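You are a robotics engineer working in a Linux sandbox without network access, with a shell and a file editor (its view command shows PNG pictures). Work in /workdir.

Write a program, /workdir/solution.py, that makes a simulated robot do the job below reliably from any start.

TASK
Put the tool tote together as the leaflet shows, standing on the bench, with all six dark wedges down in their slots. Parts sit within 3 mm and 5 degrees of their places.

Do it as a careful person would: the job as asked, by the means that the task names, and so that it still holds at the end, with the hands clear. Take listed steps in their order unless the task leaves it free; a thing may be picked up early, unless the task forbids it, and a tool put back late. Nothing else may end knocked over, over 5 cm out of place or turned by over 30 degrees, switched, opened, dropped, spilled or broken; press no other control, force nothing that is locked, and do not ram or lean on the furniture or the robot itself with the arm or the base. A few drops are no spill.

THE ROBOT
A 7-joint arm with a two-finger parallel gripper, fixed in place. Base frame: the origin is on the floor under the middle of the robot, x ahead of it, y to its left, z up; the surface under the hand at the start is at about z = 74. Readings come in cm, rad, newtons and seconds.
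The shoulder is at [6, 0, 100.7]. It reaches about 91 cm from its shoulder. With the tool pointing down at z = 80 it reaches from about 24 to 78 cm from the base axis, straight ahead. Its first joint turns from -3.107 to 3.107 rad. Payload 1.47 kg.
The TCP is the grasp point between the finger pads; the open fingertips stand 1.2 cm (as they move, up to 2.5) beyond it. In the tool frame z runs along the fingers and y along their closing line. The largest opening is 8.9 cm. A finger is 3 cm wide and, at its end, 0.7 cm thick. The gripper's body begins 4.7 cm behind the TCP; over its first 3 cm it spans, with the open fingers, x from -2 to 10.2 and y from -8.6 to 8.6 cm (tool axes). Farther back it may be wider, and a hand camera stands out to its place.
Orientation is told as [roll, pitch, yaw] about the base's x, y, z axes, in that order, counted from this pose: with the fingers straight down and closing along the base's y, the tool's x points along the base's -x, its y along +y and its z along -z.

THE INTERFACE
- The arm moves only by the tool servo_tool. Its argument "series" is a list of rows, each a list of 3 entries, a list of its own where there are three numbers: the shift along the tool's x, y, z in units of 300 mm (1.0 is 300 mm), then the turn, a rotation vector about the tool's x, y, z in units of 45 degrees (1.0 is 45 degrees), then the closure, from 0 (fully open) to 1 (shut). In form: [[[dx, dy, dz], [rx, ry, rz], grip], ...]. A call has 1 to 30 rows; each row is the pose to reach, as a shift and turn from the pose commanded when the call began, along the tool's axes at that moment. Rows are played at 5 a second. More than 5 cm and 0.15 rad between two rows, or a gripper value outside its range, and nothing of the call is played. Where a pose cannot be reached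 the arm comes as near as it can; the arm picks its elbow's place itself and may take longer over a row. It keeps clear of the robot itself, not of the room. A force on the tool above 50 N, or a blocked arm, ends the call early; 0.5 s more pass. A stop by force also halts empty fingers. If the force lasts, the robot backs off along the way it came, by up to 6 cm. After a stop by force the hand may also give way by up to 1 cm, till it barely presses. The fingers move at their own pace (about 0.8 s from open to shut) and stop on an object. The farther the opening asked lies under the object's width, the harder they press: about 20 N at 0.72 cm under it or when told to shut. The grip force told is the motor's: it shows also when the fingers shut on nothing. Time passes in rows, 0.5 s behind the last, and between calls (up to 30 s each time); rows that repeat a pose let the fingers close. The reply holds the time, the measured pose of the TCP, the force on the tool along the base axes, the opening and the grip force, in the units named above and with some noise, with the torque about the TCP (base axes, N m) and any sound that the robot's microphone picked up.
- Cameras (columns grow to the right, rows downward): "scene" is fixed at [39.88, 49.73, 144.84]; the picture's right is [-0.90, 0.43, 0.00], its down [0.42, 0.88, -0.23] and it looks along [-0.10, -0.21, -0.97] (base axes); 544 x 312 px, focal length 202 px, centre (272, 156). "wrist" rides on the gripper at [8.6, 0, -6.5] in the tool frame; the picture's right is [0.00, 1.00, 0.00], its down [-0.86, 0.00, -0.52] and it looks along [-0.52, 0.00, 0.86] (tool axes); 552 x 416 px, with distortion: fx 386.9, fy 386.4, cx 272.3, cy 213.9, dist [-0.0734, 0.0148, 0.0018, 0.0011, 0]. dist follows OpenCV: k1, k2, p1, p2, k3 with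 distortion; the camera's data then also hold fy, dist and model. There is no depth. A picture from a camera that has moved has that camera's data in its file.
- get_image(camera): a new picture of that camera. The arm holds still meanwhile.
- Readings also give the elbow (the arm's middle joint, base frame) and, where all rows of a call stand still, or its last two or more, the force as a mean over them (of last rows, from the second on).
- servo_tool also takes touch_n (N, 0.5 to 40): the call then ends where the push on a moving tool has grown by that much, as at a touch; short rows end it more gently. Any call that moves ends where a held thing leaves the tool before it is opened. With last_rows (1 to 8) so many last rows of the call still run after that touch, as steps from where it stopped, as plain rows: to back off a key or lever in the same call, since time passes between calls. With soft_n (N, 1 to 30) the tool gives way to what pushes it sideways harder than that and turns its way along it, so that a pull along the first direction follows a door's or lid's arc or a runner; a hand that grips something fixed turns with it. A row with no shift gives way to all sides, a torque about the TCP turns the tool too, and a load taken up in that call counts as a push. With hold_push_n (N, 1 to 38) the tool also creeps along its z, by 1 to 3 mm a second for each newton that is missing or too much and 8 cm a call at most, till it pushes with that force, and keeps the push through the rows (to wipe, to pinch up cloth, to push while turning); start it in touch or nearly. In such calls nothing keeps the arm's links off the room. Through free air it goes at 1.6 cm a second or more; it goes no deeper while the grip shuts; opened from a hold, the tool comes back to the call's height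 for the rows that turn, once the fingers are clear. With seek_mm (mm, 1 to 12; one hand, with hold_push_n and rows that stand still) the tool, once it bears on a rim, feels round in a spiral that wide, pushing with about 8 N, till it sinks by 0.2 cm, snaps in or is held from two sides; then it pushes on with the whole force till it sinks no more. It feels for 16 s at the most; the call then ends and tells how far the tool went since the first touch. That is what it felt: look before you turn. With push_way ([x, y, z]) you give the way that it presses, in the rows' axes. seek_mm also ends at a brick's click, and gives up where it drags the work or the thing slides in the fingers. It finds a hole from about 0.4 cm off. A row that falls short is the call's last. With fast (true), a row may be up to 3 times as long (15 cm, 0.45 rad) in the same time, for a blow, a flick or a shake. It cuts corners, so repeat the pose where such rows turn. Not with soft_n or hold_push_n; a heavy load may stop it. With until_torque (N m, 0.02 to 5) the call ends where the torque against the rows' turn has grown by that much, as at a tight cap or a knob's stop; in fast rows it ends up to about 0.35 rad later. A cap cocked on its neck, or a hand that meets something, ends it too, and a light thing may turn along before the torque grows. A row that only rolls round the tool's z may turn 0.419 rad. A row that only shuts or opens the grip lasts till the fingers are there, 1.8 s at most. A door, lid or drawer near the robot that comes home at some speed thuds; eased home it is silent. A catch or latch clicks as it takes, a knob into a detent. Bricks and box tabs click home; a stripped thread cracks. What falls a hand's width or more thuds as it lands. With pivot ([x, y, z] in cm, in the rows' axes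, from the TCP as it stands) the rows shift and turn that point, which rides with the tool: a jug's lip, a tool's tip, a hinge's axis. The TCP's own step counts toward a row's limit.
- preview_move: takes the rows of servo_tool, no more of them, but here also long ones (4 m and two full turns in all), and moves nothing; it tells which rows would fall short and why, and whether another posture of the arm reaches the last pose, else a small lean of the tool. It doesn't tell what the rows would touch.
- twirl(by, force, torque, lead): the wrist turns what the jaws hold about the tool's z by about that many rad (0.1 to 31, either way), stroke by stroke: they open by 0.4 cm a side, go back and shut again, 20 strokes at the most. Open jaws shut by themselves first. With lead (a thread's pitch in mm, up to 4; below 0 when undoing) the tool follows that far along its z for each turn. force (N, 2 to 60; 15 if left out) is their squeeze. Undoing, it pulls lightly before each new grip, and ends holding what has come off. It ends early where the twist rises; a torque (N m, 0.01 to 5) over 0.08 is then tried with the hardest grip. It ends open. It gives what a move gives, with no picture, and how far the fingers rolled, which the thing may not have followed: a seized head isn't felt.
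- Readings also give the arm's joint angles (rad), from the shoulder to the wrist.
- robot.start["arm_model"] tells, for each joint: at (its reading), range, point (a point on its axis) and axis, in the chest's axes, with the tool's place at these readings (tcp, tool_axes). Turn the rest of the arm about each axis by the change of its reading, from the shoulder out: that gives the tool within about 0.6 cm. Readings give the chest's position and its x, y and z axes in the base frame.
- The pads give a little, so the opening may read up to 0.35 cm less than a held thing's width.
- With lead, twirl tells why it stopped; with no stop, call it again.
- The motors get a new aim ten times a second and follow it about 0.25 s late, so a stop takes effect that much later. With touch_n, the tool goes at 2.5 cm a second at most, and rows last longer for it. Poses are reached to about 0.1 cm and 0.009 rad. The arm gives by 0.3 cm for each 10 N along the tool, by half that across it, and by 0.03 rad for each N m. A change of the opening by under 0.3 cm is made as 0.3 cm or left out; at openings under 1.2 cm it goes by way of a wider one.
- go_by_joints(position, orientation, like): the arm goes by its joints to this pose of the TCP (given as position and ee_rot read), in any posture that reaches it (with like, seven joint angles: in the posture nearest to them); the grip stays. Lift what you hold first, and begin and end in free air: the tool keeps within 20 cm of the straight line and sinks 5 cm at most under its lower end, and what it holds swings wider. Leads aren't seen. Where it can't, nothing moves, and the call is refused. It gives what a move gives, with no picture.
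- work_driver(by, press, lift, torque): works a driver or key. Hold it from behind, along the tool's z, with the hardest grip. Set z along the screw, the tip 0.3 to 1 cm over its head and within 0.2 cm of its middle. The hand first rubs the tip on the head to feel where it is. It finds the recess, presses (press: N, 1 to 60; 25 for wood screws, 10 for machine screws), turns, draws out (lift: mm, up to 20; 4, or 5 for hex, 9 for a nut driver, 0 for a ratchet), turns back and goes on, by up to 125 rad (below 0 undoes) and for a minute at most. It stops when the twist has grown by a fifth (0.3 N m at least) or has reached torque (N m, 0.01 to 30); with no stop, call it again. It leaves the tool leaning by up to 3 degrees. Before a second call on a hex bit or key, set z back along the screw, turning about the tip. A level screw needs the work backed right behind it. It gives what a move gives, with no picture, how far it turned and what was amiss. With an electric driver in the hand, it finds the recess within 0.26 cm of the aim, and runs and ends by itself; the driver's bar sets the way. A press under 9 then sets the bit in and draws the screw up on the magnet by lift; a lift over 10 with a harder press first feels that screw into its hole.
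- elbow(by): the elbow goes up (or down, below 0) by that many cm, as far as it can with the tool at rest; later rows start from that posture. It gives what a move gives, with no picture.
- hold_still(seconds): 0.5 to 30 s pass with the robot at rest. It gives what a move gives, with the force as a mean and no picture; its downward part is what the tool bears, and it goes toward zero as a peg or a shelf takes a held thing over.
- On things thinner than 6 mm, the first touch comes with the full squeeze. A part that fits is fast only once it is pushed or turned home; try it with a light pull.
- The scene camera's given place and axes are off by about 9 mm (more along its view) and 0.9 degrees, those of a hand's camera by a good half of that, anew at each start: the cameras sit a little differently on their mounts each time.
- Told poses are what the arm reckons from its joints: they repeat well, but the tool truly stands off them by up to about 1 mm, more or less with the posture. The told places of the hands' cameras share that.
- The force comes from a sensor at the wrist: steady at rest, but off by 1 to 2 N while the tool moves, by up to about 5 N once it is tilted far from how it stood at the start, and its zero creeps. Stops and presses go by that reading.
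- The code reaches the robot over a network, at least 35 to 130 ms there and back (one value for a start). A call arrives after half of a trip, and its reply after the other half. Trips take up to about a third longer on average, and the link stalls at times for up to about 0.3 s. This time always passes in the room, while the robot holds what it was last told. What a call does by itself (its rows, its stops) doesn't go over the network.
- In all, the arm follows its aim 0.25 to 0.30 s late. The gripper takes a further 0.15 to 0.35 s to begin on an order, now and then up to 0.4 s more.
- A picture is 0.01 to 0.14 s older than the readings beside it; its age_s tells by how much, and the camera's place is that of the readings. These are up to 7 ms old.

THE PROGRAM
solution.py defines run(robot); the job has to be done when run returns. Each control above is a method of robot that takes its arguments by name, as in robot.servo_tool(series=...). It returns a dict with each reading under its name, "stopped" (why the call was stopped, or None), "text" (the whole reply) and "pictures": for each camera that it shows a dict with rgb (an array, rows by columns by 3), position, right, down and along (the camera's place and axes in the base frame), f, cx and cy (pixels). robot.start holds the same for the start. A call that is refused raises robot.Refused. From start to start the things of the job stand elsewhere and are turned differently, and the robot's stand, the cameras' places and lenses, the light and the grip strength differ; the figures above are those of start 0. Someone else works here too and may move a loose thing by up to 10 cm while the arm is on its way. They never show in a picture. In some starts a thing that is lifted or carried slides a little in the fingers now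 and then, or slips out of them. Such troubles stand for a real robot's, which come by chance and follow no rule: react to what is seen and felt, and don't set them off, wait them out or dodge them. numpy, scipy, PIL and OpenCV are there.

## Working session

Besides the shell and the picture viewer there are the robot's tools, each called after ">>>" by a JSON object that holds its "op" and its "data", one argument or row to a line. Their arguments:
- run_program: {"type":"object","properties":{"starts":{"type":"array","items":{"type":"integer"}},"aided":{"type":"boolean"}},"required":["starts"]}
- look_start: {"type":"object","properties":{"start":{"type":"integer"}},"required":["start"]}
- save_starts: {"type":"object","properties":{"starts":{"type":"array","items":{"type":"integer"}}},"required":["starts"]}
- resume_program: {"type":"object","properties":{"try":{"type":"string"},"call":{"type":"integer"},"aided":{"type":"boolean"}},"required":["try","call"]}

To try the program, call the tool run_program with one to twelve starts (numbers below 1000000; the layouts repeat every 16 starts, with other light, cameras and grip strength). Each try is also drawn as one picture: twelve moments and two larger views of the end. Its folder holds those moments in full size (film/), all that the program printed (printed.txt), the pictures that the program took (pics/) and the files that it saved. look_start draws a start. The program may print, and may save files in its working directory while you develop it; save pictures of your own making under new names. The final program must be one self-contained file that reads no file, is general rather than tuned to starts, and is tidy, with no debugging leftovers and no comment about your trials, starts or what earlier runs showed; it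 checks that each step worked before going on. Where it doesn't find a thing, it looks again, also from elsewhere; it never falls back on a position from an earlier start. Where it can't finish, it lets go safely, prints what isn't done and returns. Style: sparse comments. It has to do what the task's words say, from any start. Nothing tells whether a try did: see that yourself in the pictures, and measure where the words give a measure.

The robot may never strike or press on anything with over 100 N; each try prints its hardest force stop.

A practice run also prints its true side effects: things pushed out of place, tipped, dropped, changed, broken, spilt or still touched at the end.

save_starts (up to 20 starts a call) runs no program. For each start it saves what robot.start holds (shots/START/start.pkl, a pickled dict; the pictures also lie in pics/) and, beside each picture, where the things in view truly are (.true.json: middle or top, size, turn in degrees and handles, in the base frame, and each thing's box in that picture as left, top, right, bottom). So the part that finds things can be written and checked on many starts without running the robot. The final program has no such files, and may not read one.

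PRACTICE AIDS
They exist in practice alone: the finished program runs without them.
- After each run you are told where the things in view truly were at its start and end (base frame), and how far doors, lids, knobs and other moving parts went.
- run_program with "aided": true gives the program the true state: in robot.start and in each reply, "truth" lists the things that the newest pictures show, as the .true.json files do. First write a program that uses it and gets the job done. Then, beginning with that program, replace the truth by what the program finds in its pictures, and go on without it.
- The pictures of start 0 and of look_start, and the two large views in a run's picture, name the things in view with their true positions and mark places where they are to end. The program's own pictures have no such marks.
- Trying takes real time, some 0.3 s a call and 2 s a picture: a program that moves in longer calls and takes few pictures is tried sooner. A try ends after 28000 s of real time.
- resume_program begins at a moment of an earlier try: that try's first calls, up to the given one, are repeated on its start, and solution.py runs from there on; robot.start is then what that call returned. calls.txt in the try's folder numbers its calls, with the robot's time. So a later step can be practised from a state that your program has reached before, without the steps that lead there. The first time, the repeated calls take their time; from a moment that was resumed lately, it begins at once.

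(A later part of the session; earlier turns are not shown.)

```bash
cd /workdir; cat src/45_lookout.py
```

```text
# ---------------------------------------------------------------- finding things

STOCK = {BOTTOM: 1, LEAFLET: 1, END: 2, SIDE: 2, STAND: 1, HANDLE: 1, DIVIDER: 2, WEDGE: 6}
# Spots to look at (ahead of the bottom and to its left), with the view's azimuth and slant.
FIRST_TOUR = [(12, -12, -0.8, 0.8), (12, -36, -1.0, 0.55), (-2, -40, -1.9, 0.1), (-10, -26, -2.4, 0.32),
              (0, 0, -1.9, 0.55), (-8, 0, 3.1, 0.1), (0, 0, 1.9, 0.55), (-12, 28, 2.4, 0.32), (0, 34, 1.6, 0.1),
              (10, 28, 1.0, 0.55), (10, 10, 0.8, 0.8)]
SECOND_TOUR = [(-22, 30, 2.4, 0.55), (-24, -5, 3.1, 0.32), (-14, -45, -1.9, 0.55), (5, -52, -1.2, 0.55)]
THIRD_TOUR = [(24, -30, -0.6, 0.55), (22, 0, 0.4, 0.32), (20, 25, 0.8, 0.55), (-5, 42, 1.6, 0.55), (0, 0, 2.4, 0.1)]

# How far things may be from where they are thought to be: three shifts and three turns.
AT_REST = np.array([0.1, 0.1, 0.005, 0.0003, 0.0003, 0.02])
AS_A_WHOLE = np.array([0.3, 0.3, 0.03, 0.0007, 0.0007, 0.03])
IN_PLAY = np.array([0.02, 0.02, 0.002, 0.0002, 0.001, 0.003])
IN_HAND = np.array([0.05, 0.02, 0.03, 0.003, 0.005, 0.003])
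JUST_TAKEN = np.array([0.05, 0.02, 0.001, 0.003, 0.0001, 0.003])
SAGGED = np.array([0.001, 0.02, 1.5, 0.003, 0.0001, 0.003])
SWUNG = np.array([0.001, 0.02, 0.001, 0.003, 0.4, 0.003])
KNOCKED = np.array([1.5, 0.02, 1.5, 0.003, 0.4, 0.003])
ANYHOW = np.array([0.3, 0.3, 0.3, 0.05, 0.05, 0.05])
PAD_RADIUS = 2.1  # how far out the pads' friction acts against a turn
NEAR = (6, 6, 5, 4, 3, 2, 2)


def levelled(T, z):
    return shift(*T[:2, 3], z) @ spin(heading(T[:3, 0]) * Z)


def between_pads(hold, before):
    """The new hold, freed of those changes that the pads do not allow."""
    off = hold @ inv(before)
    return shift(off[:3, 3] * [1, 0, 1]) @ spin(rotvec(off) * Y) @ before


def best_of(fits):
    return max(fits, key=lambda fit: fit.merit)


class Lookout(Bench):
    """Finds the things on the bench and keeps track of them."""
    tote_seen = False

    def rough_bottom(self):
        view = View(self.arm.robot.get_image(camera='scene')['pictures']['scene'], Camera())
        grid = floor_grid((15, -60), (90, 80), 0.7)
        uv, framed = view.project(at_height(grid, self.level))
        near = np.abs(norm(grid - self.arm.shoulder[:2]) - 54) < 26
        view.camera.bench = bench_colour(sample(view.colour, uv)[framed & near])
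        evidence = evidence_for(BOTTOM, [view], [], grid, self.level)
        T = template_peaks(BOTTOM, BOTTOM.rests[0], evidence, grid, near, 1)[0][1]
        return self.facing(shift(0, 0, self.level) @ T)

    def facing(self, T):
        """The bottom's pose, turned so that x points away from the robot."""
        away = T[:2, 1] @ (T[:3, 3] - self.arm.shoulder)[:2] > 0
        return T @ spin((QUARTER if away else -QUARTER) * Z)

    def tour(self, frame, stops):
        return [view for u, v, azimuth, slant in stops
                for view in self.view(carry(frame, [u, v, 0]), 42, heading(frame[:, 0]) + azimuth, slant)]

    def find_bottom(self, frame, views):
        grid = carry(frame, at_height(floor_grid((-15, -30), (15, 30), 1.0), 0))
        colours = [sample(view.colour, uv)[framed] for view in views for uv, framed in [view.project(grid)]]
        self.arm.camera.bench = bench_colour(np.concatenate(colours))
        for fit in search(BOTTOM, views, [], frame[:3, 3], 35, BOTTOM.rests):
            bottom = Thing(BOTTOM, fit.T)
            self.arm.camera.offset = np.eye(4)
            rise = calibrate(self.arm.camera, [bottom], views, WIDE)
            if Fit([bottom], views, [], spans=(2, 2)).score > 0.55:
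                self.level += rise
                return bottom
        self.arm.camera.offset = np.eye(4)

    def hunt(self, shape, views, find):
        """The pose of one more thing of this shape among the fits that find(views) gives, or None.

        Doubtful finds get a closer look.
        """
        for k in range(4):
            fits = find(views)
            top = max((fit.score for fit in fits), default=0)
            if top < (0.35 if k < 3 else 0.55 - 0.06 * self.unrest):
                return None
            fit = best_of(fit for fit in fits if fit.score > top - 0.08)
            if k == 3 or (fit.score > 0.72 and fit.count > 8 * shape.radius + 40):
                return fit.T
            middle = carry(fit.T, shape.middle)
            views += self.view(middle, 22 if shape is WEDGE else 36,
                               heading(middle - self.arm.shoulder) + (1.6, -1.6, 0)[k], 0.2)

    def take_stock(self, frame, views, any_way_up):
        spot = carry(frame, (0, -5, 0))
        for shape, number in STOCK.items():
            rests = shape.rests if any_way_up else shape.rests[:1]
            while len(self.of(shape)) < number:
                T = leaflet_pose(views, frame) if shape is LEAFLET else self.hunt(
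                    shape, views, lambda views: search(shape, views, self.things, spot, 62, rests))
                if T is None:
                    break
                self.things.append(Thing(shape, T))
        return len(self.things) == sum(STOCK.values())

    def survey(self):
        arm, bottom, views = self.arm, None, []
        self.floor = 27
        arm.move(shift(0, 0, max(0, self.level + 33 - arm.T[2, 3])) @ arm.T, 2)
        for _ in range(3):
            frame = self.rough_bottom()
            outward = unit((frame[:3, 3] - arm.shoulder) * [1, 1, 0])
            arm.by_joints(shift(*(arm.shoulder + 42 * outward)[:2], self.level + 35)
                          @ spin((heading(outward) - 0.9) * Z) @ DOWN)
            self.set_outline(carry(frame, box(-14, 14, -30, 28, 0, 0)), frame[:, 0])
            views += self.tour(frame, FIRST_TOUR)
            bottom = self.find_bottom(frame, views)
            if bottom:
                break
        else:
            raise Trouble('the bottom is not to be seen')
        self.bottom, self.things = bottom, [bottom]
        frame = self.facing(bottom.T)
        for later, stops in enumerate(([], SECOND_TOUR, THIRD_TOUR)):
            views += self.tour(frame, stops)
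            if self.take_stock(frame, views, later == 2):
                break
        parts = [thing for thing in self.things if thing.shape is not LEAFLET]
        self.level += calibrate(arm.camera, parts, views, (4, 3, 2, 2))
        self.set_outline(self.corners(), frame[:, 0])
        self.floor = 0

    def corners(self):
        return np.concatenate([thing.corners for thing in self.things])

    def find_missing(self):
        frame, self.floor = self.facing(self.bottom.T), 18
        views = self.tour(frame, THIRD_TOUR + SECOND_TOUR[::-1] + FIRST_TOUR)
        self.take_stock(frame, views, False) or self.take_stock(frame, views, True)
        self.widen_fence(self.corners())
        self.floor = 0

    def tote(self):
        return [thing for thing in self.things if thing.seat or thing is self.bottom]

    def move_tote(self, move):
        for thing in self.tote():
            thing.T = rigid(move @ thing.T)

    def refit(self, things, views, close, far):
        """Fits things near where they were, and farther off if they are not seen there."""
        fit = Fit(things, views, self.things, close, spans=NEAR)
        if fit.score < 0.65 and fit.count > 8:
            wide = Fit(things, views, self.things, far, spans=WIDE)
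            if wide.score > max(fit.score + 0.12, 0.5) and wide.total > 1.1 * fit.total:
                return wide
        return fit

    def pads_frame(self, tool):
        """The middle of the pads' patch on the held thing, with y across the pads and z upward between them."""
        pad, closing = carry(tool, PAD), tool[:3, 1]
        depths = self.held.shape.distance(carry(inv(self.held.T), pad))
        up = unit(Z - closing[2] * closing)
        return pose(np.c_[np.cross(closing, up), closing, up], pad[depths <= max(0, depths.min())].mean(0))

    def track_held(self, view, just_taken=False):
        """Follows the held thing. Its weight may draw it down between the pads, and swing it if it is held off centre.

        A board is seen edge on, which tells little of its pitch: so it is taken to move in this way only.
        """
        thing, others = self.held, [other for other in self.things if other is not self.held]
        thing.T = view.tool @ self.first_hold
        pads = self.pads_frame(view.tool)
        lever = carry(inv(pads), thing.middle)[0]
        bite = carry(inv(pads), thing.corners)[:, 2].max() - carry(inv(pads) @ view.tool, PAD)[:, 2].min()
        swings = abs(lever) > 0.4
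        pivot = pads @ shift(-PAD_RADIUS ** 2 / lever * X) if swings else pads

        def fitted(spread, about, spans, move=np.eye(4)):
            return Fit([Thing(thing.shape, about @ move @ inv(about) @ thing.T)], [view], others, spread, about, spans)

        def slid(sag, spans):
            move = spin(sag / carry(inv(pivot), thing.middle)[0] * Y) if swings else shift(-sag * Z)
            return fitted(np.maximum(SWUNG if swings else SAGGED, 0 if edge_on else IN_HAND), pivot, spans, move)

        edge_on = thing.shape in (SIDE, DIVIDER) and self.width < 2
        if edge_on:
            fit = first = fitted(JUST_TAKEN, pads, NEAR) if just_taken else slid(0, NEAR)
        else:
            fit = first = fitted(IN_HAND, pads, NEAR)
        if fit.score < 0.85 and not just_taken:
            sunk = [slid(sag, WIDE[3:]) for sag in np.arange(0, min(bite, 3.6) + abs(lever) / 2, 0.45)]
            fit = best_of([fit] + [other for other in sunk if other.score > 0.5 and other.merit > 1.2 * fit.merit
                                   and carry(other.T, thing.shape.middle)[2] < thing.middle[2] - 0.1])
        if fit.score < (0.55 if thing.shape is not WEDGE else 0 if fit is first else 0.75):
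            knocked = [fitted(KNOCKED, pads, WIDE[2:], shift(-sag * Z) @ spin(turn * Y))
                       for sag in np.arange(0, min(bite, 3.6), 1.2) for turn in (0, -0.25, 0.25)]
            fit = best_of([fit] + [other for other in knocked if other.score > 0.66 and other.merit > 1.3 * fit.merit])
        if fit.score > 0.35:
            self.hold = inv(view.tool) @ fit.T
            if just_taken or fit is not first or norm(carry(fit.T, thing.shape.hull) - thing.corners).max() > 0.25:
                self.first_hold = between_pads(self.hold, self.first_hold)
        thing.T = view.tool @ self.hold

    def lean_ends(self, angle):
        for end in self.tote():
            if end.shape is END:
                upright = levelled(end.T, self.bottom.T[2, 3])
                end.T = spin_about(upright[:3, 3], angle * self.bottom.T[:3, 1]) @ upright

    def track_tote(self, views):
        """Follows the tote as a whole, then each part in its play. The bar can make the ends lean."""
        bottom, fits = self.bottom, {}
        self.move_tote(levelled(bottom.T, self.level) @ inv(bottom.T))
        for lean in (0, 0.022, -0.022, 0.045, -0.045) if len(self.tote()) > 10 else (0,):
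            self.lean_ends(lean)
            fits[lean] = self.refit(self.tote(), views, AS_A_WHOLE, ON_BENCH)
            if fits[0].score > 0.75 or fits[0].count < 50:
                break
        lean = max(fits, key=lambda lean: fits[lean].merit)
        fit = fits[lean]
        self.lean_ends(lean)
        self.tote_seen = fit.count > 50 and fit.score > 0.45
        if self.tote_seen:
            self.move_tote(fit.move)
            for thing in self.tote():
                fit = Fit([thing], views, self.things, IN_PLAY, thing.T, (4, 3, 2, 2))
                if fit.count > 25 and fit.score > 0.5:
                    thing.T = fit.T
        elif fit.count > 150 and fit.score < 0.35:
            bottom.lost = True

    def review(self, views):
        """Brings all that the pictures show up to date."""
        self.track_tote(views)
        for thing in self.things:
            if thing not in [self.held, *self.tote()] and thing.shape is not LEAFLET and not thing.lost:
                at_rest = abs(thing.corners[:, 2].min() - self.level) < 0.5 and any(
                    np.abs((rest @ twin)[2, :3] - thing.T[2, :3]).max() < 0.02
                    for rest in thing.shape.rests for twin in thing.shape.twins)
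                fit = self.refit([thing], views, *((AT_REST, ON_BENCH) if at_rest else (ANYHOW / 5, ANYHOW)))
                if fit.count > 15 and fit.score > 0.6:
                    thing.T = fit.T
                elif fit.count > 25 + 3 * thing.shape.radius and fit.score < 0.3:
                    thing.lost = True

    def look(self, just_taken=False):
        view = self.arm.picture()
        if self.held:
            self.track_held(view, just_taken)
        self.review([view])
        return view

    def tote_candidates(self, spot, radius, views):
        """Fits of the tote as far as it is built, standing within radius of a spot."""
        bottom, tote = self.bottom, self.tote()
        others = [other for other in self.things if other not in tote and not other.lost]
        body = Solid(np.concatenate([carry(inv(bottom.T) @ part.T, part.shape.blocks) for part in tote]))
        body.twins = BOTTOM.twins[:1]
        grid = floor_grid(spot[:2] - radius - 20, spot[:2] + radius + 20, 0.5)
        woods = [evidence_for(shape, views, others, grid, self.level) for shape in {part.shape for part in tote} - {SIDE, HANDLE}]
        peaks = template_peaks(body, np.eye(4), lambda z: np.minimum(1, sum(wood(z) for wood in woods)), grid,
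                               norm(grid - spot[:2]) < radius, 4)
        moves = [max((shift(self.level * Z) @ T @ twin @ inv(bottom.T) for twin in BOTTOM.twins), key=np.trace) for _, T in peaks]
        return [Fit([Thing(part.shape, move @ part.T) for part in tote], views, others, spans=WIDE[:4] + WIDE)
                for move in moves]

    def candidates(self, shape, guesses, spot, radius, views):
        """Fits of the shape at some guessed poses, on the bench round a spot, and failing these, anywhere near it."""
        if shape is BOTTOM:
            return self.tote_candidates(spot, radius, views)
        others = [other for other in self.things if not other.lost]

        def fitted(poses, spans=WIDE):
            fits = (Fit([Thing(shape, T)], views, others, ANYHOW, shift(carry(T, shape.middle)), spans) for T in poses)
            return [fit for fit in fits if fit.count > 20 and carry(fit.T, shape.hull)[:, 2].min() > self.level - 0.3
                    and all(overlap(shape, fit.T, other) < 0.25 for other in others)]

        fits = search(shape, views, others, spot, radius, shape.rests) + fitted(guesses)
        if radius < 30 and all(fit.score < 0.75 for fit in fits):
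            poses = tumbled_poses(shape, views, others, spot, min(radius, 18))
            flips = [spin_about(shape.middle, np.pi * axis) for axis in (X, Y, Z) if len(shape.twins) < 4]
            fits += fitted(poses + [T @ flip for T in poses[:1] for flip in flips])
        for _ in range(3):  # in the shade colours mislead, so doubtful fits are also sought by their edges alone
            best = sorted(fits, key=lambda fit: -fit.score)[:3]
            if best and 0.35 < best[0].score < 0.65:
                fits += fitted([fit.T @ shift(self.dice.normal(0, 0.3, 3))
                                @ spin_about(shape.middle, self.dice.normal(0, 0.5 / shape.radius, 3))
                                for fit in best * 4], NEAR)
        return fits

    def find_tote_from_above(self):
        """With something in the hand, only a look from higher up is to be had."""
        self.rise(self.arm.T[2, 3] + 12)
        fit = best_of(self.tote_candidates(self.bottom.middle, 15, [self.look()]))
        if fit.score > 0.55 and fit.count > 80:
            self.move_tote(fit.T @ inv(self.bottom.T))
            self.bottom.lost = False

    def find_again(self, thing, guesses):
        """Looks for a lost thing in ever wider circles. Returns the pictures."""
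        spot, views = np.r_[thing.middle[:2], self.level], []
        azimuth, frame = heading(spot - self.arm.shoulder), self.facing(self.bottom.T)
        guesses, self.floor = [T for T in [thing.T, *guesses] if norm(T[:3, 3] - spot) < 30], 18
        try:
            for radius, turns in ((15, (1.5, -1.5, 0)), (28, (2.4, -2.4, 0.7)), (70, ())):
                for turn in turns:
                    views += self.view(spot + 2 * Z, 34 if radius < 20 else 44, azimuth + turn, 0.45)
                if not turns:
                    views += self.tour(frame, FIRST_TOUR + SECOND_TOUR)
                T = self.hunt(thing.shape, views, functools.partial(self.candidates, thing.shape, guesses, spot, radius))
                if T is not None:
                    break
            else:
                raise Trouble(f'a {thing.shape.name} is not to be seen')
        finally:
            self.floor = 0
        if thing is self.bottom:
            self.move_tote(T @ inv(thing.T))
        else:
            thing.T = T
        thing.lost = False
        self.widen_fence(thing.corners)
        return views
```

```bash
cd /workdir; cat src/50_plan.py
```

```text
# ---------------------------------------------------------------- planning

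HOVER, SPARE = 6.0, 1.4
FIXTURES = (STAND, LEAFLET)


class Seat:
    """Where a part belongs in the bottom's frame, and the straight way in.

    way points back out. gates are the depths still to go at which the part has to enter something.
    leads are the points of the part that enter first; each follows a host, the seat of another part.
    short is the depth at which the fingers let go: a wedge drops the last bit, the bar is pushed.
    A board goes into its grooves heel first, with its toe higher by rise.
    """

    def __init__(self, step, shape, T, way, aside, start, gates, leads, hosts=()):
        self.step, self.shape, self.T, self.way, self.aside, self.start = step, shape, T, way, aside, start
        self.gates, self.leads, self.hosts = gates, np.array(leads, float), hosts
        self.steepest = {WEDGE: 0.7, END: 0.3}.get(shape, 0.05)
        self.short = {WEDGE: 0.7, HANDLE: 3.0}.get(shape, 0.0)
        self.rise = {SIDE: 1.0, DIVIDER: 0.6}.get(shape, 0.0)
        self.thing, self.misses, self.stance = None, 0, np.eye(4)
        if self.rise:
            heel, toe = self.leads
            along = unit(toe - heel)
            self.stance = shift(0.15 * along) @ spin_about(heel, self.rise / norm(toe - heel) * np.cross(along, Z))


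def leaflet_steps():
    signs = (1, -1)

    def place(x, y, z, quarters):
        return shift(x, y, z) @ spin(quarters * QUARTER * Z)

    ends = [Seat(0, END, place(10.7 * s, 0, 0, s + 1), s * X, Z, 5.8, [4.0], [(0.7, 2.6 * t, 3.3) for t in signs])
            for s in signs]
    wedges = [Seat(1, WEDGE, place(12.085 * s, 2.6 * t, 1.8, s - 1), Z, s * X, 3.0, [2.2], [(0, 0, 0)])
              for s in signs for t in signs]
    sides = [Seat(2, SIDE, place(0, 5.6 * t, 2.6, t + 1), Z, t * Y, 11.0, [9.85],
                  [(-10.45 * s * t, 0, 0) for s in signs], ends) for t in signs]
    dividers = [Seat(3, DIVIDER, place(3.4 * s, 0, 4, s), Z, -s * X, 4.9, [4.0],
                     [(5.35 * s * t, 0, 0) for t in signs], sides) for s in signs]
    handle = Seat(4, HANDLE, shift(0, 0, 13.4), X, Z, 26.4, [25.4, 4.0], [(10.7 * s, 0, 0.8) for s in signs], ends)
    keys = [Seat(5, WEDGE, place(12.085 * s, 0, 12.8, s - 1), Z, s * X, 4.2, [2.2], [(0, 0, 0)], [handle])
            for s in signs]
    return [ends, wedges, sides, dividers, [handle], keys]


def tilts(poses):
    return np.arccos(np.clip(-poses[..., 2, 2], -1, 1))


def usable(poses, widths, level, steepest=1.1):
    """Which tool poses are steep enough and clear of the bench."""
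    good, widths = tilts(poses) < steepest, np.broadcast_to(widths, len(poses))
    for width in np.unique(widths):
        points = np.concatenate([solid.hull for opening in (width, width + SPARE) for solid in hand(opening)])
        some = good & (widths == width)
        good[some] = (poses[some, 2, :3] @ points.T).min(1) + poses[some, 2, 3] > level + 0.17
    return good


@functools.lru_cache(None)
def clear_grips(step):
    """Which grips leave room between the hand and the parts that are in place by this step."""
    steps = leaflet_steps()
    seat = steps[step][0]
    parts = [Thing(BOTTOM, np.eye(4))] + [other for seats in steps[:step + 1] for other in seats if other is not seat]
    grasps = grasps_of(seat.shape)
    clear = tilts(seat.T @ grasps.G) < seat.steepest
    for i in np.nonzero(clear & (seat.shape is not HANDLE))[0]:
        home, width = shift(seat.short * seat.way) @ seat.T @ grasps.G[i], grasps.width[i]
        stages = [(home, width), (home, width + SPARE), (home @ shift(0, 0, -3), width + SPARE),
                  (shift((seat.start - seat.short) * seat.way) @ home, width)]
        clear[i] = all(hand_gap(part.shape, inv(T) @ part.T, opening, 0.3) > 0.2
                       for T, opening in stages for part in parts)
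    return clear


def working_poses():
    """The farthest poses of the hand round the tote, in the bottom's frame."""
    poses = [shift(15.4, y, 12) @ spin(0.26 * Y) for y in (2.6, -2.6)] + [shift(13.5, 0, 24), shift(19, 0, 16.5)]
    return np.array([spin((turn + np.pi) * Z) @ T @ spin(np.pi * Z) @ DOWN for turn in (0, np.pi) for T in poses])


class Plan:
    """Take the thing, seen as `twin`, at `grip` in its frame; hold it by G; bring it to `goal`."""

    def __init__(self, thing, twin, G, width, goal, cost, blockers, skew=np.eye(4)):
        self.thing, self.twin, self.G, self.width, self.goal = thing, twin, G, width, goal
        self.cost, self.blockers, self.grip = cost + 1.5 * len(blockers), blockers, G @ skew


class Planner(Lookout):
    def __init__(self, robot):
        super().__init__(robot)
        self.steps, self.site, self.skyline = leaflet_steps(), None, None

    def loose(self, shape=None):
        return [thing for thing in self.things if thing not in self.tote()
                and thing.shape not in FIXTURES and shape in (None, thing.shape)]

    def open_seats(self, shape=None):
        """The empty seats of the first step that has any."""
        steps = ([seat for seat in step if not seat.thing and shape in (None, seat.shape)] for step in self.steps)
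        return next(filter(None, steps), [])

    def tote_to_be(self):
        site = self.bottom.T if self.site is None else self.site
        return [Thing(BOTTOM, site)] + [Thing(seat.shape, site @ seat.T) for step in self.steps[:3] for seat in step]

    def place_of(self, seat, left=0.0):
        """The seat's pose as its hosts really stand, with a depth left to go."""
        T = self.bottom.T @ seat.T
        if seat.hosts and all(host.thing for host in seat.hosts):
            drawn = carry(T, seat.leads)
            real = np.array([carry(host.thing.T @ inv(host.T) @ seat.T, lead)
                             for host, lead in zip(seat.hosts, seat.leads)])
            turn = np.cross(unit(drawn[-1] - drawn[0]), unit(real[-1] - real[0]))
            T = shift(real.mean(0)) @ spin(turn) @ shift(-drawn.mean(0)) @ T
        return T @ shift(left * seat.way @ seat.T[:3, :3])

    def way_out(self, seat):
        return self.bottom.T[:3, :3] @ seat.way

    def approach(self, seat):
        """Where a part waits before it goes in."""
        aside = self.bottom.T[:3, :3] @ seat.aside * {WEDGE: 1.6, END: 2.2}.get(seat.shape, 0.5)
        return shift(aside) @ self.place_of(seat, seat.start)

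    def depth_left(self, seat, T):
        mark = seat.leads.mean(0) if seat.shape is END else seat.shape.middle
        return (carry(inv(self.place_of(seat)) @ T, mark) - mark) @ (seat.way @ seat.T[:3, :3])

    def astray(self, seat, T):
        """How far the leads of a part at T are off their way."""
        on_way = self.place_of(seat, self.depth_left(seat, T))
        return min(norm(carry(T @ twin, seat.leads) - carry(on_way, seat.leads)).max() for twin in seat.shape.twins)

    def engaged(self, seat, T):
        """Whether a part at T has entered the seat, if only by a little."""
        if seat.shape is HANDLE:
            holes = carry(inv(T) @ self.place_of(seat), seat.leads) - HANDLE.middle
            return (np.abs(holes) < (14.6, 1, 1)).all(1).any()
        return -4 < self.depth_left(seat, T) < seat.gates[0] - 0.1 and self.astray(seat, T) < 0.5

    def workable(self, poses, widths, steepest=1.1, backs=(HOVER, 0)):
        """Which tool poses are usable and within reach, as is the way back from them."""
        good = usable(poses, widths, self.level, steepest)
        good &= self.beyond_fence(poses[:, :3, 3] - 55 * poses[:, :3, 2]) < 4  # the elbow swings out where the hand leans
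        for back in backs:
            if good.any():
                q, reached = self.arm.solve(poses[good] @ shift(0, 0, -back))
                links = self.arm.links(q)
                clear = (links[..., 2] > np.maximum(self.skyline(links), self.level + 9)).all(1)
                good[good] = reached & (clear | (tilts(poses[good]) < 0.35))
        return good

    def hindrances(self, poses, width, fixed):
        """The loose things in the way of the open hand at these poses, or None if a fixed thing is."""
        found, fixtures = set(), [thing for thing in self.things if thing.shape in FIXTURES]
        for T in poses:
            def near(things, gap):
                return {t for t in things if hand_gap(t.shape, inv(T) @ t.T, width + SPARE, 0.5) < gap}

            if (self.beyond_fence(carry(T, hand(width + SPARE)[1].hull)).max() > 10
                    or near(fixed, 0.15) or near(fixtures, 0.45)):
                return None
            found |= near(set(self.loose()) - set(fixed), 0.45)
        return found

    def in_the_way_of(self, grip, width, fixed):
        return self.hindrances([grip @ shift(0, 0, -back) for back in (0, 2, 4, HOVER)], width, fixed)

    def burden(self, thing):
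        """The loose things that lie or lean on this one."""
        return {other for other in self.loose() if other.middle[2] > thing.middle[2] + 0.2
                and abs(other.T[2, 2]) < 0.999 and thing.shape.gap(other.shape, inv(thing.T) @ other.T, 0.3) < 0.2}

    def swept(self, shape, poses, gap=0.8):
        """The things other than the tote that a part would meet at these poses."""
        return {thing for thing in self.things if thing not in self.tote()
                and any(shape.gap(thing.shape, inv(T) @ thing.T, gap + 0.1) < gap for T in poses)}

    def grip_costs(self, shape, T):
        """Steep, broad grips over the middle are the best."""
        grasps = grasps_of(shape)
        poses = T @ grasps.G
        lever = norm((poses[:, :3, 3] + 1.5 * poses[:, :3, 2] - carry(T, shape.middle))[:, :2])
        hard_to_see = 0.9 * np.abs(grasps.G[:, 0, 1]) if shape is WEDGE else 0
        variety = self.unrest * self.dice.random(len(poses))  # so that a plan that fails is not made again and again
        return tilts(poses) + 0.12 * lever - 0.7 * np.log(grasps.area) + hard_to_see + variety

    def strokes(self, seat, left, homes):
        """For each grip on the bar, the depth left once the fingers have come up to an end."""
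        way = self.way_out(seat)
        along = (homes[:, :3, 3] - self.bottom.T[:3, 3]) @ way
        until = np.maximum(seat.short, np.where(along + left > 11, 13.3, -8.1) - along)
        sees_tip = (homes[:, :3, 0] @ way < -0.9) & (np.abs(along + 7.5) < 0.8)
        for gate in seat.gates:
            if left > gate - 0.3:
                until = np.where(sees_tip, until, np.maximum(until, gate + 0.6))
        return until

    def seat_grips(self, seat, left):
        """The grips that suit the seat, best first: index, cost and the depth that they leave."""
        grasps, place = grasps_of(seat.shape), self.place_of(seat)
        homes, way = place @ grasps.G, self.way_out(seat)
        until = self.strokes(seat, left, homes) if seat.shape is HANDLE else np.full(len(homes), seat.short)
        good = clear_grips(seat.step) & ((until == seat.short) | (until < min(left, seat.gates[0]) - 2))
        for depth, backs in (np.full(len(homes), left), (1.5, 0)), (until, (HOVER, 0)):
            poses = homes[good]
            poses[:, :3, 3] += np.outer(depth[good], way)
            good[good] = self.workable(poses, grasps.width[good], backs=backs)
        costs = self.grip_costs(seat.shape, place) + until
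        if seat.shape is HANDLE:
            costs -= homes[:, :3, 0] @ way  # better with the tote in view
        return sorted(((i, costs[i], until[i]) for i in np.nonzero(good)[0]), key=lambda row: row[1])

    def plan_fitting(self, seat, things, left):
        """The best way to bring one of these things to the seat, or None."""
        grasps, rows = grasps_of(seat.shape), self.seat_grips(seat, left)
        swept = self.swept(seat.shape, [self.place_of(seat, depth) for depth in np.linspace(0, left + 0.6, 12)])
        if not rows or (seat.shape is HANDLE and swept - set(self.loose())):
            return None
        index, swept, options = np.array([row[0] for row in rows]), swept & set(self.loose()), []
        homes = self.place_of(seat) @ grasps.G[index]

        @functools.lru_cache(None)
        def at_seat(i, until):
            poses = [self.place_of(seat, depth) @ grasps.G[i] for depth in np.linspace(until, left, 4)]
            return self.hindrances(poses + [poses[0] @ shift(0, 0, -back) for back in (2, 4)], grasps.width[i],
                                   self.tote() if seat.shape is HANDLE else [])

        for thing, twin in itertools.product(things, seat.shape.twins):
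            poses = thing.T @ twin @ grasps.G[index]
            far = 0.015 * norm(thing.middle - self.place_of(seat)[:3, 3])
            if left == seat.start or norm(rotvec(inv(self.place_of(seat)) @ thing.T @ twin)) < 1:
                options += [(rows[k][1] + tilts(poses[k]) + far + 0.15 * self.arm.swing(poses[k], homes[k]), k, thing, twin)
                            for k in np.nonzero(self.workable(poses, grasps.width[index], 0.8))[0]]
        best = None
        for cost, k, thing, twin in sorted(options, key=lambda option: option[0]):
            if best and cost > best.cost - 0.2:
                break
            i, _, until = rows[k]
            G, width, there = grasps.G[i], grasps.width[i], at_seat(i, until)
            here = None if there is None else self.in_the_way_of(thing.T @ twin @ G, width, [thing, *self.tote()])
            if here is not None:
                plan = Plan(thing, twin, G, width, until, cost, (here | there | swept | self.burden(thing)) - {thing})
                best = plan if best is None or plan.cost < best.cost else best
        return best

    def stays_at_hand(self, shape, T, grips):
        """Whether a thing at T can be taken by one of these grips when the tote is built."""
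        grasps, fixed = grasps_of(shape), self.tote_to_be()
        poses = np.concatenate([T @ twin @ grasps.G[grips] for twin in shape.twins])
        widths = np.tile(grasps.width[grips], len(shape.twins))
        return any(self.in_the_way_of(poses[k], widths[k], fixed) is not None
                   for k in np.nonzero(self.workable(poses, widths))[0])

    def free_spots(self, thing, rest):
        """Poses on the bench with room round them, clear of the work on the tote, and their costs."""
        reach, shape = 18 if self.open_seats(END) else 15, thing.shape
        taken = [other.corners for other in self.things if other is not thing]
        taken.append(carry(self.tote_to_be()[0].T, box(-reach, reach, -7.5, 7.5, 0, 0)))
        bench = Chart.covered([self.outline])
        room = Chart(np.minimum(Chart.distances(Chart.covered(taken)).values, 3 * Chart.distances(1 - bench).values))
        grid = Chart.SPOTS[::3, ::3][bench[::3, ::3] > 0]
        awkward = np.maximum(0, np.abs(norm(grid - self.arm.shoulder[:2]) - 48) - 12)
        far = 0.02 * norm(grid - thing.middle[:2]) + 0.01 * norm(grid - self.bottom.middle[:2])
        skin, rows = np.r_[shape.hull, shape.skin[::len(shape.skin) // 40]], []
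        for turn in np.linspace(0, 2 * np.pi, 24 if shape.radius > 8 else 12, endpoint=False):
            T = shift(0, 0, self.level) @ spin(turn * Z) @ self.square @ rest
            least = room(grid[:, None] + carry(T, skin)[:, :2]).min(1)
            costs = far + 0.1 * awkward + 0.5 * np.maximum(0, 5 - least) + self.unrest * self.dice.random(len(grid))
            costs[least < 1.5] = np.inf
            for _ in range(12):
                k = costs.argmin()
                rows += [(shift(*grid[k], 0) @ T, costs[k])] if costs[k] < np.inf else []
                costs[norm(grid - grid[k]) < 7] = np.inf
        return np.array([T for T, _ in rows]).reshape(-1, 4, 4), np.array([cost for _, cost in rows])

    def resting_places(self, thing, rests, steepest, margin):
        """The free places for a thing: their poses, the cost of going on from each, and of each grip there.

        A thing that has fallen over may need several moves, with a new grip for each, to reach its seat.
        """
        shape, grasps, tables = thing.shape, grasps_of(thing.shape), []
        relief = self.relief([other for other in self.things if other is not thing] + self.tote_to_be(), margin)
        for rest in rests:
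            spots, costs = self.free_spots(thing, rest)
            for twin in shape.twins if len(spots) else ():
                grips = np.nonzero(usable(rest @ twin @ grasps.G, grasps.width, -0.02, steepest))[0]
                _, samples, family = np.unique(grasps.family[grips], return_index=True, return_inverse=True)
                good = np.zeros((len(spots), len(samples)), bool)
                for k, i in enumerate(grips[samples]):
                    skin = hand_skin(grasps.width[i] + SPARE)
                    skin = underside(carry(rest @ twin @ grasps.G[i], np.r_[skin, skin - HOVER * Z]), 1.3)
                    skin = carry(inv(rest), skin) @ spots[:, :3, :3].transpose(0, 2, 1) + spots[:, None, :3, 3]
                    good[:, k] = (skin[..., 2] > relief(skin)).all(1)
                at, by = np.nonzero(good)
                tried = grips[samples[by]]
                good[at, by] = self.workable(spots[at] @ twin @ grasps.G[tried], grasps.width[tried])
                table = np.where(good[:, family], self.grip_costs(shape, rest @ twin)[grips] + 2, np.inf)
                tables.append((rest, spots @ twin, costs, grips, table.astype(np.float32)))
        to_seat = np.full(len(grasps.G), 30.0)
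        for i, cost, _ in (row for seat in self.open_seats(shape) for row in self.seat_grips(seat, seat.start)):
            to_seat[i] = min(to_seat[i], cost + 2)
        to_seat[tilts(grasps.G) > 0.75] = np.inf
        for _ in range(4):
            onward = [np.min([(table + to_seat[grips]).min(1, initial=99) for other, _, _, grips, table in tables
                              if other is rest], 0) + costs for rest, _, costs, _, _ in tables]
            for (_, _, _, grips, table), ahead in zip(tables, onward):
                to_seat[grips] = np.minimum(to_seat[grips], (table + ahead[:, None]).min(0))
        return [(spots, ahead, grips, table) for (_, spots, _, grips, table), ahead in zip(tables, onward)]

    def best_spot(self, thing, G, width, spots, costs):
        """The cheapest of these spots at which the thing can be set down by this grip, and its cost; or None."""
        order = np.argsort(costs)[:min(30, (costs < 99).sum())]
        for k in order[self.workable(spots[order] @ G, width)]:
            if self.in_the_way_of(spots[k] @ G, width, self.tote()) in (set(), {thing}):
                return spots[k], costs[k]

    def plan_moving(self, thing, staying):
        """The best way to set a thing down elsewhere, on its way to a seat, while some others stay; or None."""
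        shape, grasps, best = thing.shape, grasps_of(thing.shape), None
        for rests, steepest, margin in (shape.rests[:1], 0.3, 1.5), (shape.rests, 1.1, 1.0), (shape.rests, 1.1, 0.5):
            if steepest < 1 and abs(thing.T[2, 2]) < 0.97:
                continue
            places, ahead = self.resting_places(thing, rests, steepest, margin), np.full(len(grasps.G), np.inf)
            for _, onward, grips, table in places:
                ahead[grips] = np.minimum(ahead[grips], (table + onward[:, None]).min(0))
            costs, tried = ahead + self.grip_costs(shape, thing.T), collections.Counter()
            for angle in 0, 0.2, -0.2, 0.4, -0.4:
                skew, index = spin_about(1.5 * Z, angle * X), np.argsort(costs)[:(costs < 99).sum()]
                for i in index[self.workable(thing.T @ grasps.G[index] @ skew, grasps.width[index])]:
                    G, width, penalty = grasps.G[i], grasps.width[i], 8 * abs(angle)
                    tried[angle, grasps.family[i]] += 1
                    if (best and costs[i] + penalty > best.cost - 0.3) or tried[angle, grasps.family[i]] > 8:
                        continue
                    here = self.in_the_way_of(thing.T @ G @ skew, width, [thing, *staying, *self.tote()])
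                    there = here is not None and self.best_spot(thing, G, width, *map(np.concatenate, zip(*(
                        (spots, onward + table[:, grips == i].min(1, initial=99)) for spots, onward, grips, table in places))))
                    if there:
                        plan = Plan(thing, np.eye(4), G, width, there[0], costs[i] - ahead[i] + there[1] + penalty,
                                    here | self.burden(thing), skew)
                        best = plan if best is None or plan.cost < best.cost else best
            if best and best.cost < 34:
                break
        return best

    def spot_for_held(self):
        """A free pose on the bench for what is held, with the grip as it is, or None."""
        thing, G, below = self.held, inv(self.hold), levelled(self.held.T, self.level)
        if (thing.T[2, 2] > 0.99 and Chart(Chart.covered([self.outline]))(below[:3, 3])
                and all(thing.shape.gap(other.shape, inv(below) @ other.T, 0.6) > 0.5
                        for other in self.things if other is not thing)
                and self.best_spot(thing, G, self.width, below[None], np.zeros(1))):
            return below
        for rest, twin in itertools.product(thing.shape.rests, thing.shape.twins):
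            if tilts(rest @ twin @ G) < 1.1:
                spots, costs = self.free_spots(thing, rest @ twin)
                found = self.best_spot(thing, G, self.width, spots,
                                       costs + [0.2 * self.arm.swing(self.arm.T, T @ G) for T in spots])
                if found:
                    return found[0]

    def plan_dragging(self, thing):
        """Two tool poses between which the shut fingertips can drag a thing out by its top, or None."""
        shape, others = thing.shape, [other for other in self.things if other is not thing]
        top, tips = thing.middle + np.outer(np.arange(10, 0, -0.05), Z), hand(0)[0].hull
        top = top[shape.inside(carry(inv(thing.T), top)).argmax()]

        def gaps(step):
            return [min(shape.gap(other.shape, inv(shift(k * step) @ thing.T) @ other.T, 5) for other in others)
                    for k in (0, 0.2, 0.4, 0.7, 1)]

        inside = Chart.distances(1 - Chart.covered([self.outline]))
        steps = [5 * carry(spin(turn * Z), X) for turn in np.linspace(0, 2 * np.pi, 16, endpoint=False)]
        steps = sorted(steps, key=lambda step: -sum(gaps(step)) - min(5, inside(top + step)) - 3 * self.unrest * self.dice.random())
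        for step in (step for step in steps if min(gaps(step)) > gaps(step)[0] - 0.3 and inside(top + step) > 0):
            for lean, side, turn in itertools.product((0, 0.3, 0.6), (0, 0.8, -0.8), np.arange(12) * np.pi / 6):
                T = spin(lean * np.cross(Z, carry(spin(side * Z), unit(step)))) @ spin(turn * Z) @ DOWN
                T = shift(top - carry(T, 2.4 * Z) * [1, 1, 0] - carry(T, tips)[:, 2].min() * Z) @ T
                poses = np.array([T @ shift(0, 0, -4), T, shift(step / 2) @ T, shift(step) @ T])
                if self.workable(poses, 0, backs=(0,)).all() and all(
                        hand_gap(other.shape, inv(P) @ other.T, 0, 0.5) > 0.3 for P in poses for other in others):
                    return poses[[1, 3]]

    def good_sites(self, sites, margin):
        """Yields those poses of the bottom at which all the work is within reach and clear of the fixtures."""
        for some in np.array_split(sites, len(sites) // 100 + 1):
            poses = some[:, None] @ working_poses()
            poses[..., :3, 3] += margin * unit((poses[..., :3, 3] - self.arm.shoulder) * [1, 1, 0])
            reached = self.arm.solve(poses)[1].reshape(len(some), 2, -1)
            for site in some[reached[..., :3].all((1, 2)) & reached[..., 3].any(1)]:
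                ends = [site @ shift(left * seat.way) @ seat.T for seat in self.steps[0] for left in (0, 3, 6)]
                hands = [site @ T @ shift(0, 0, k) for T in working_poses() for k in (0, 5)]
                if (not self.swept(END, ends, 0.3 + margin) - set(self.loose())
                        and self.hindrances(hands, 2.4, []) is not None):
                    yield site

    def plan_sliding(self):
        """The best way to slide the bottom to a good site, or None."""
        bottom, grasps, best = self.bottom, grasps_of(BOTTOM), None
        steps = np.arange(-13.5, 14, 1.5)
        moves = np.array(list(itertools.product(steps, steps, np.linspace(-0.6, 0.6, 13))))
        moves = moves[np.argsort(norm(moves * [1, 1, 12]))]
        sites = np.array([bottom.T @ shift(x, y, 0) @ spin(turn * Z) for x, y, turn in moves])
        grips = sorted(np.nonzero((tilts(grasps.G) < 0.3) & (grasps.area > 2.5))[0], key=lambda i: tilts(grasps.G[i]))
        for site in itertools.islice(self.good_sites(sites, 2.0), 25):
            path, cost = line(bottom.T, site, 1.5), 0.2 * norm(carry(site, BOTTOM.hull) - bottom.corners).max()
            swept = self.swept(BOTTOM, path)
            for i in grips if swept <= set(self.loose()) else ():
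                G, width = grasps.G[i], grasps.width[i]
                if self.workable(np.array([bottom.T, site]) @ G, width).all():
                    here = self.in_the_way_of(bottom.T @ G, width, self.tote())
                    there = self.hindrances([T @ G for T in path], width, [])
                    if here is not None and there is not None:
                        plan = Plan(bottom, np.eye(4), G, width, site, cost, here | there | swept)
                        best = plan if best is None or plan.cost < best.cost else best
                        break
        return best
```

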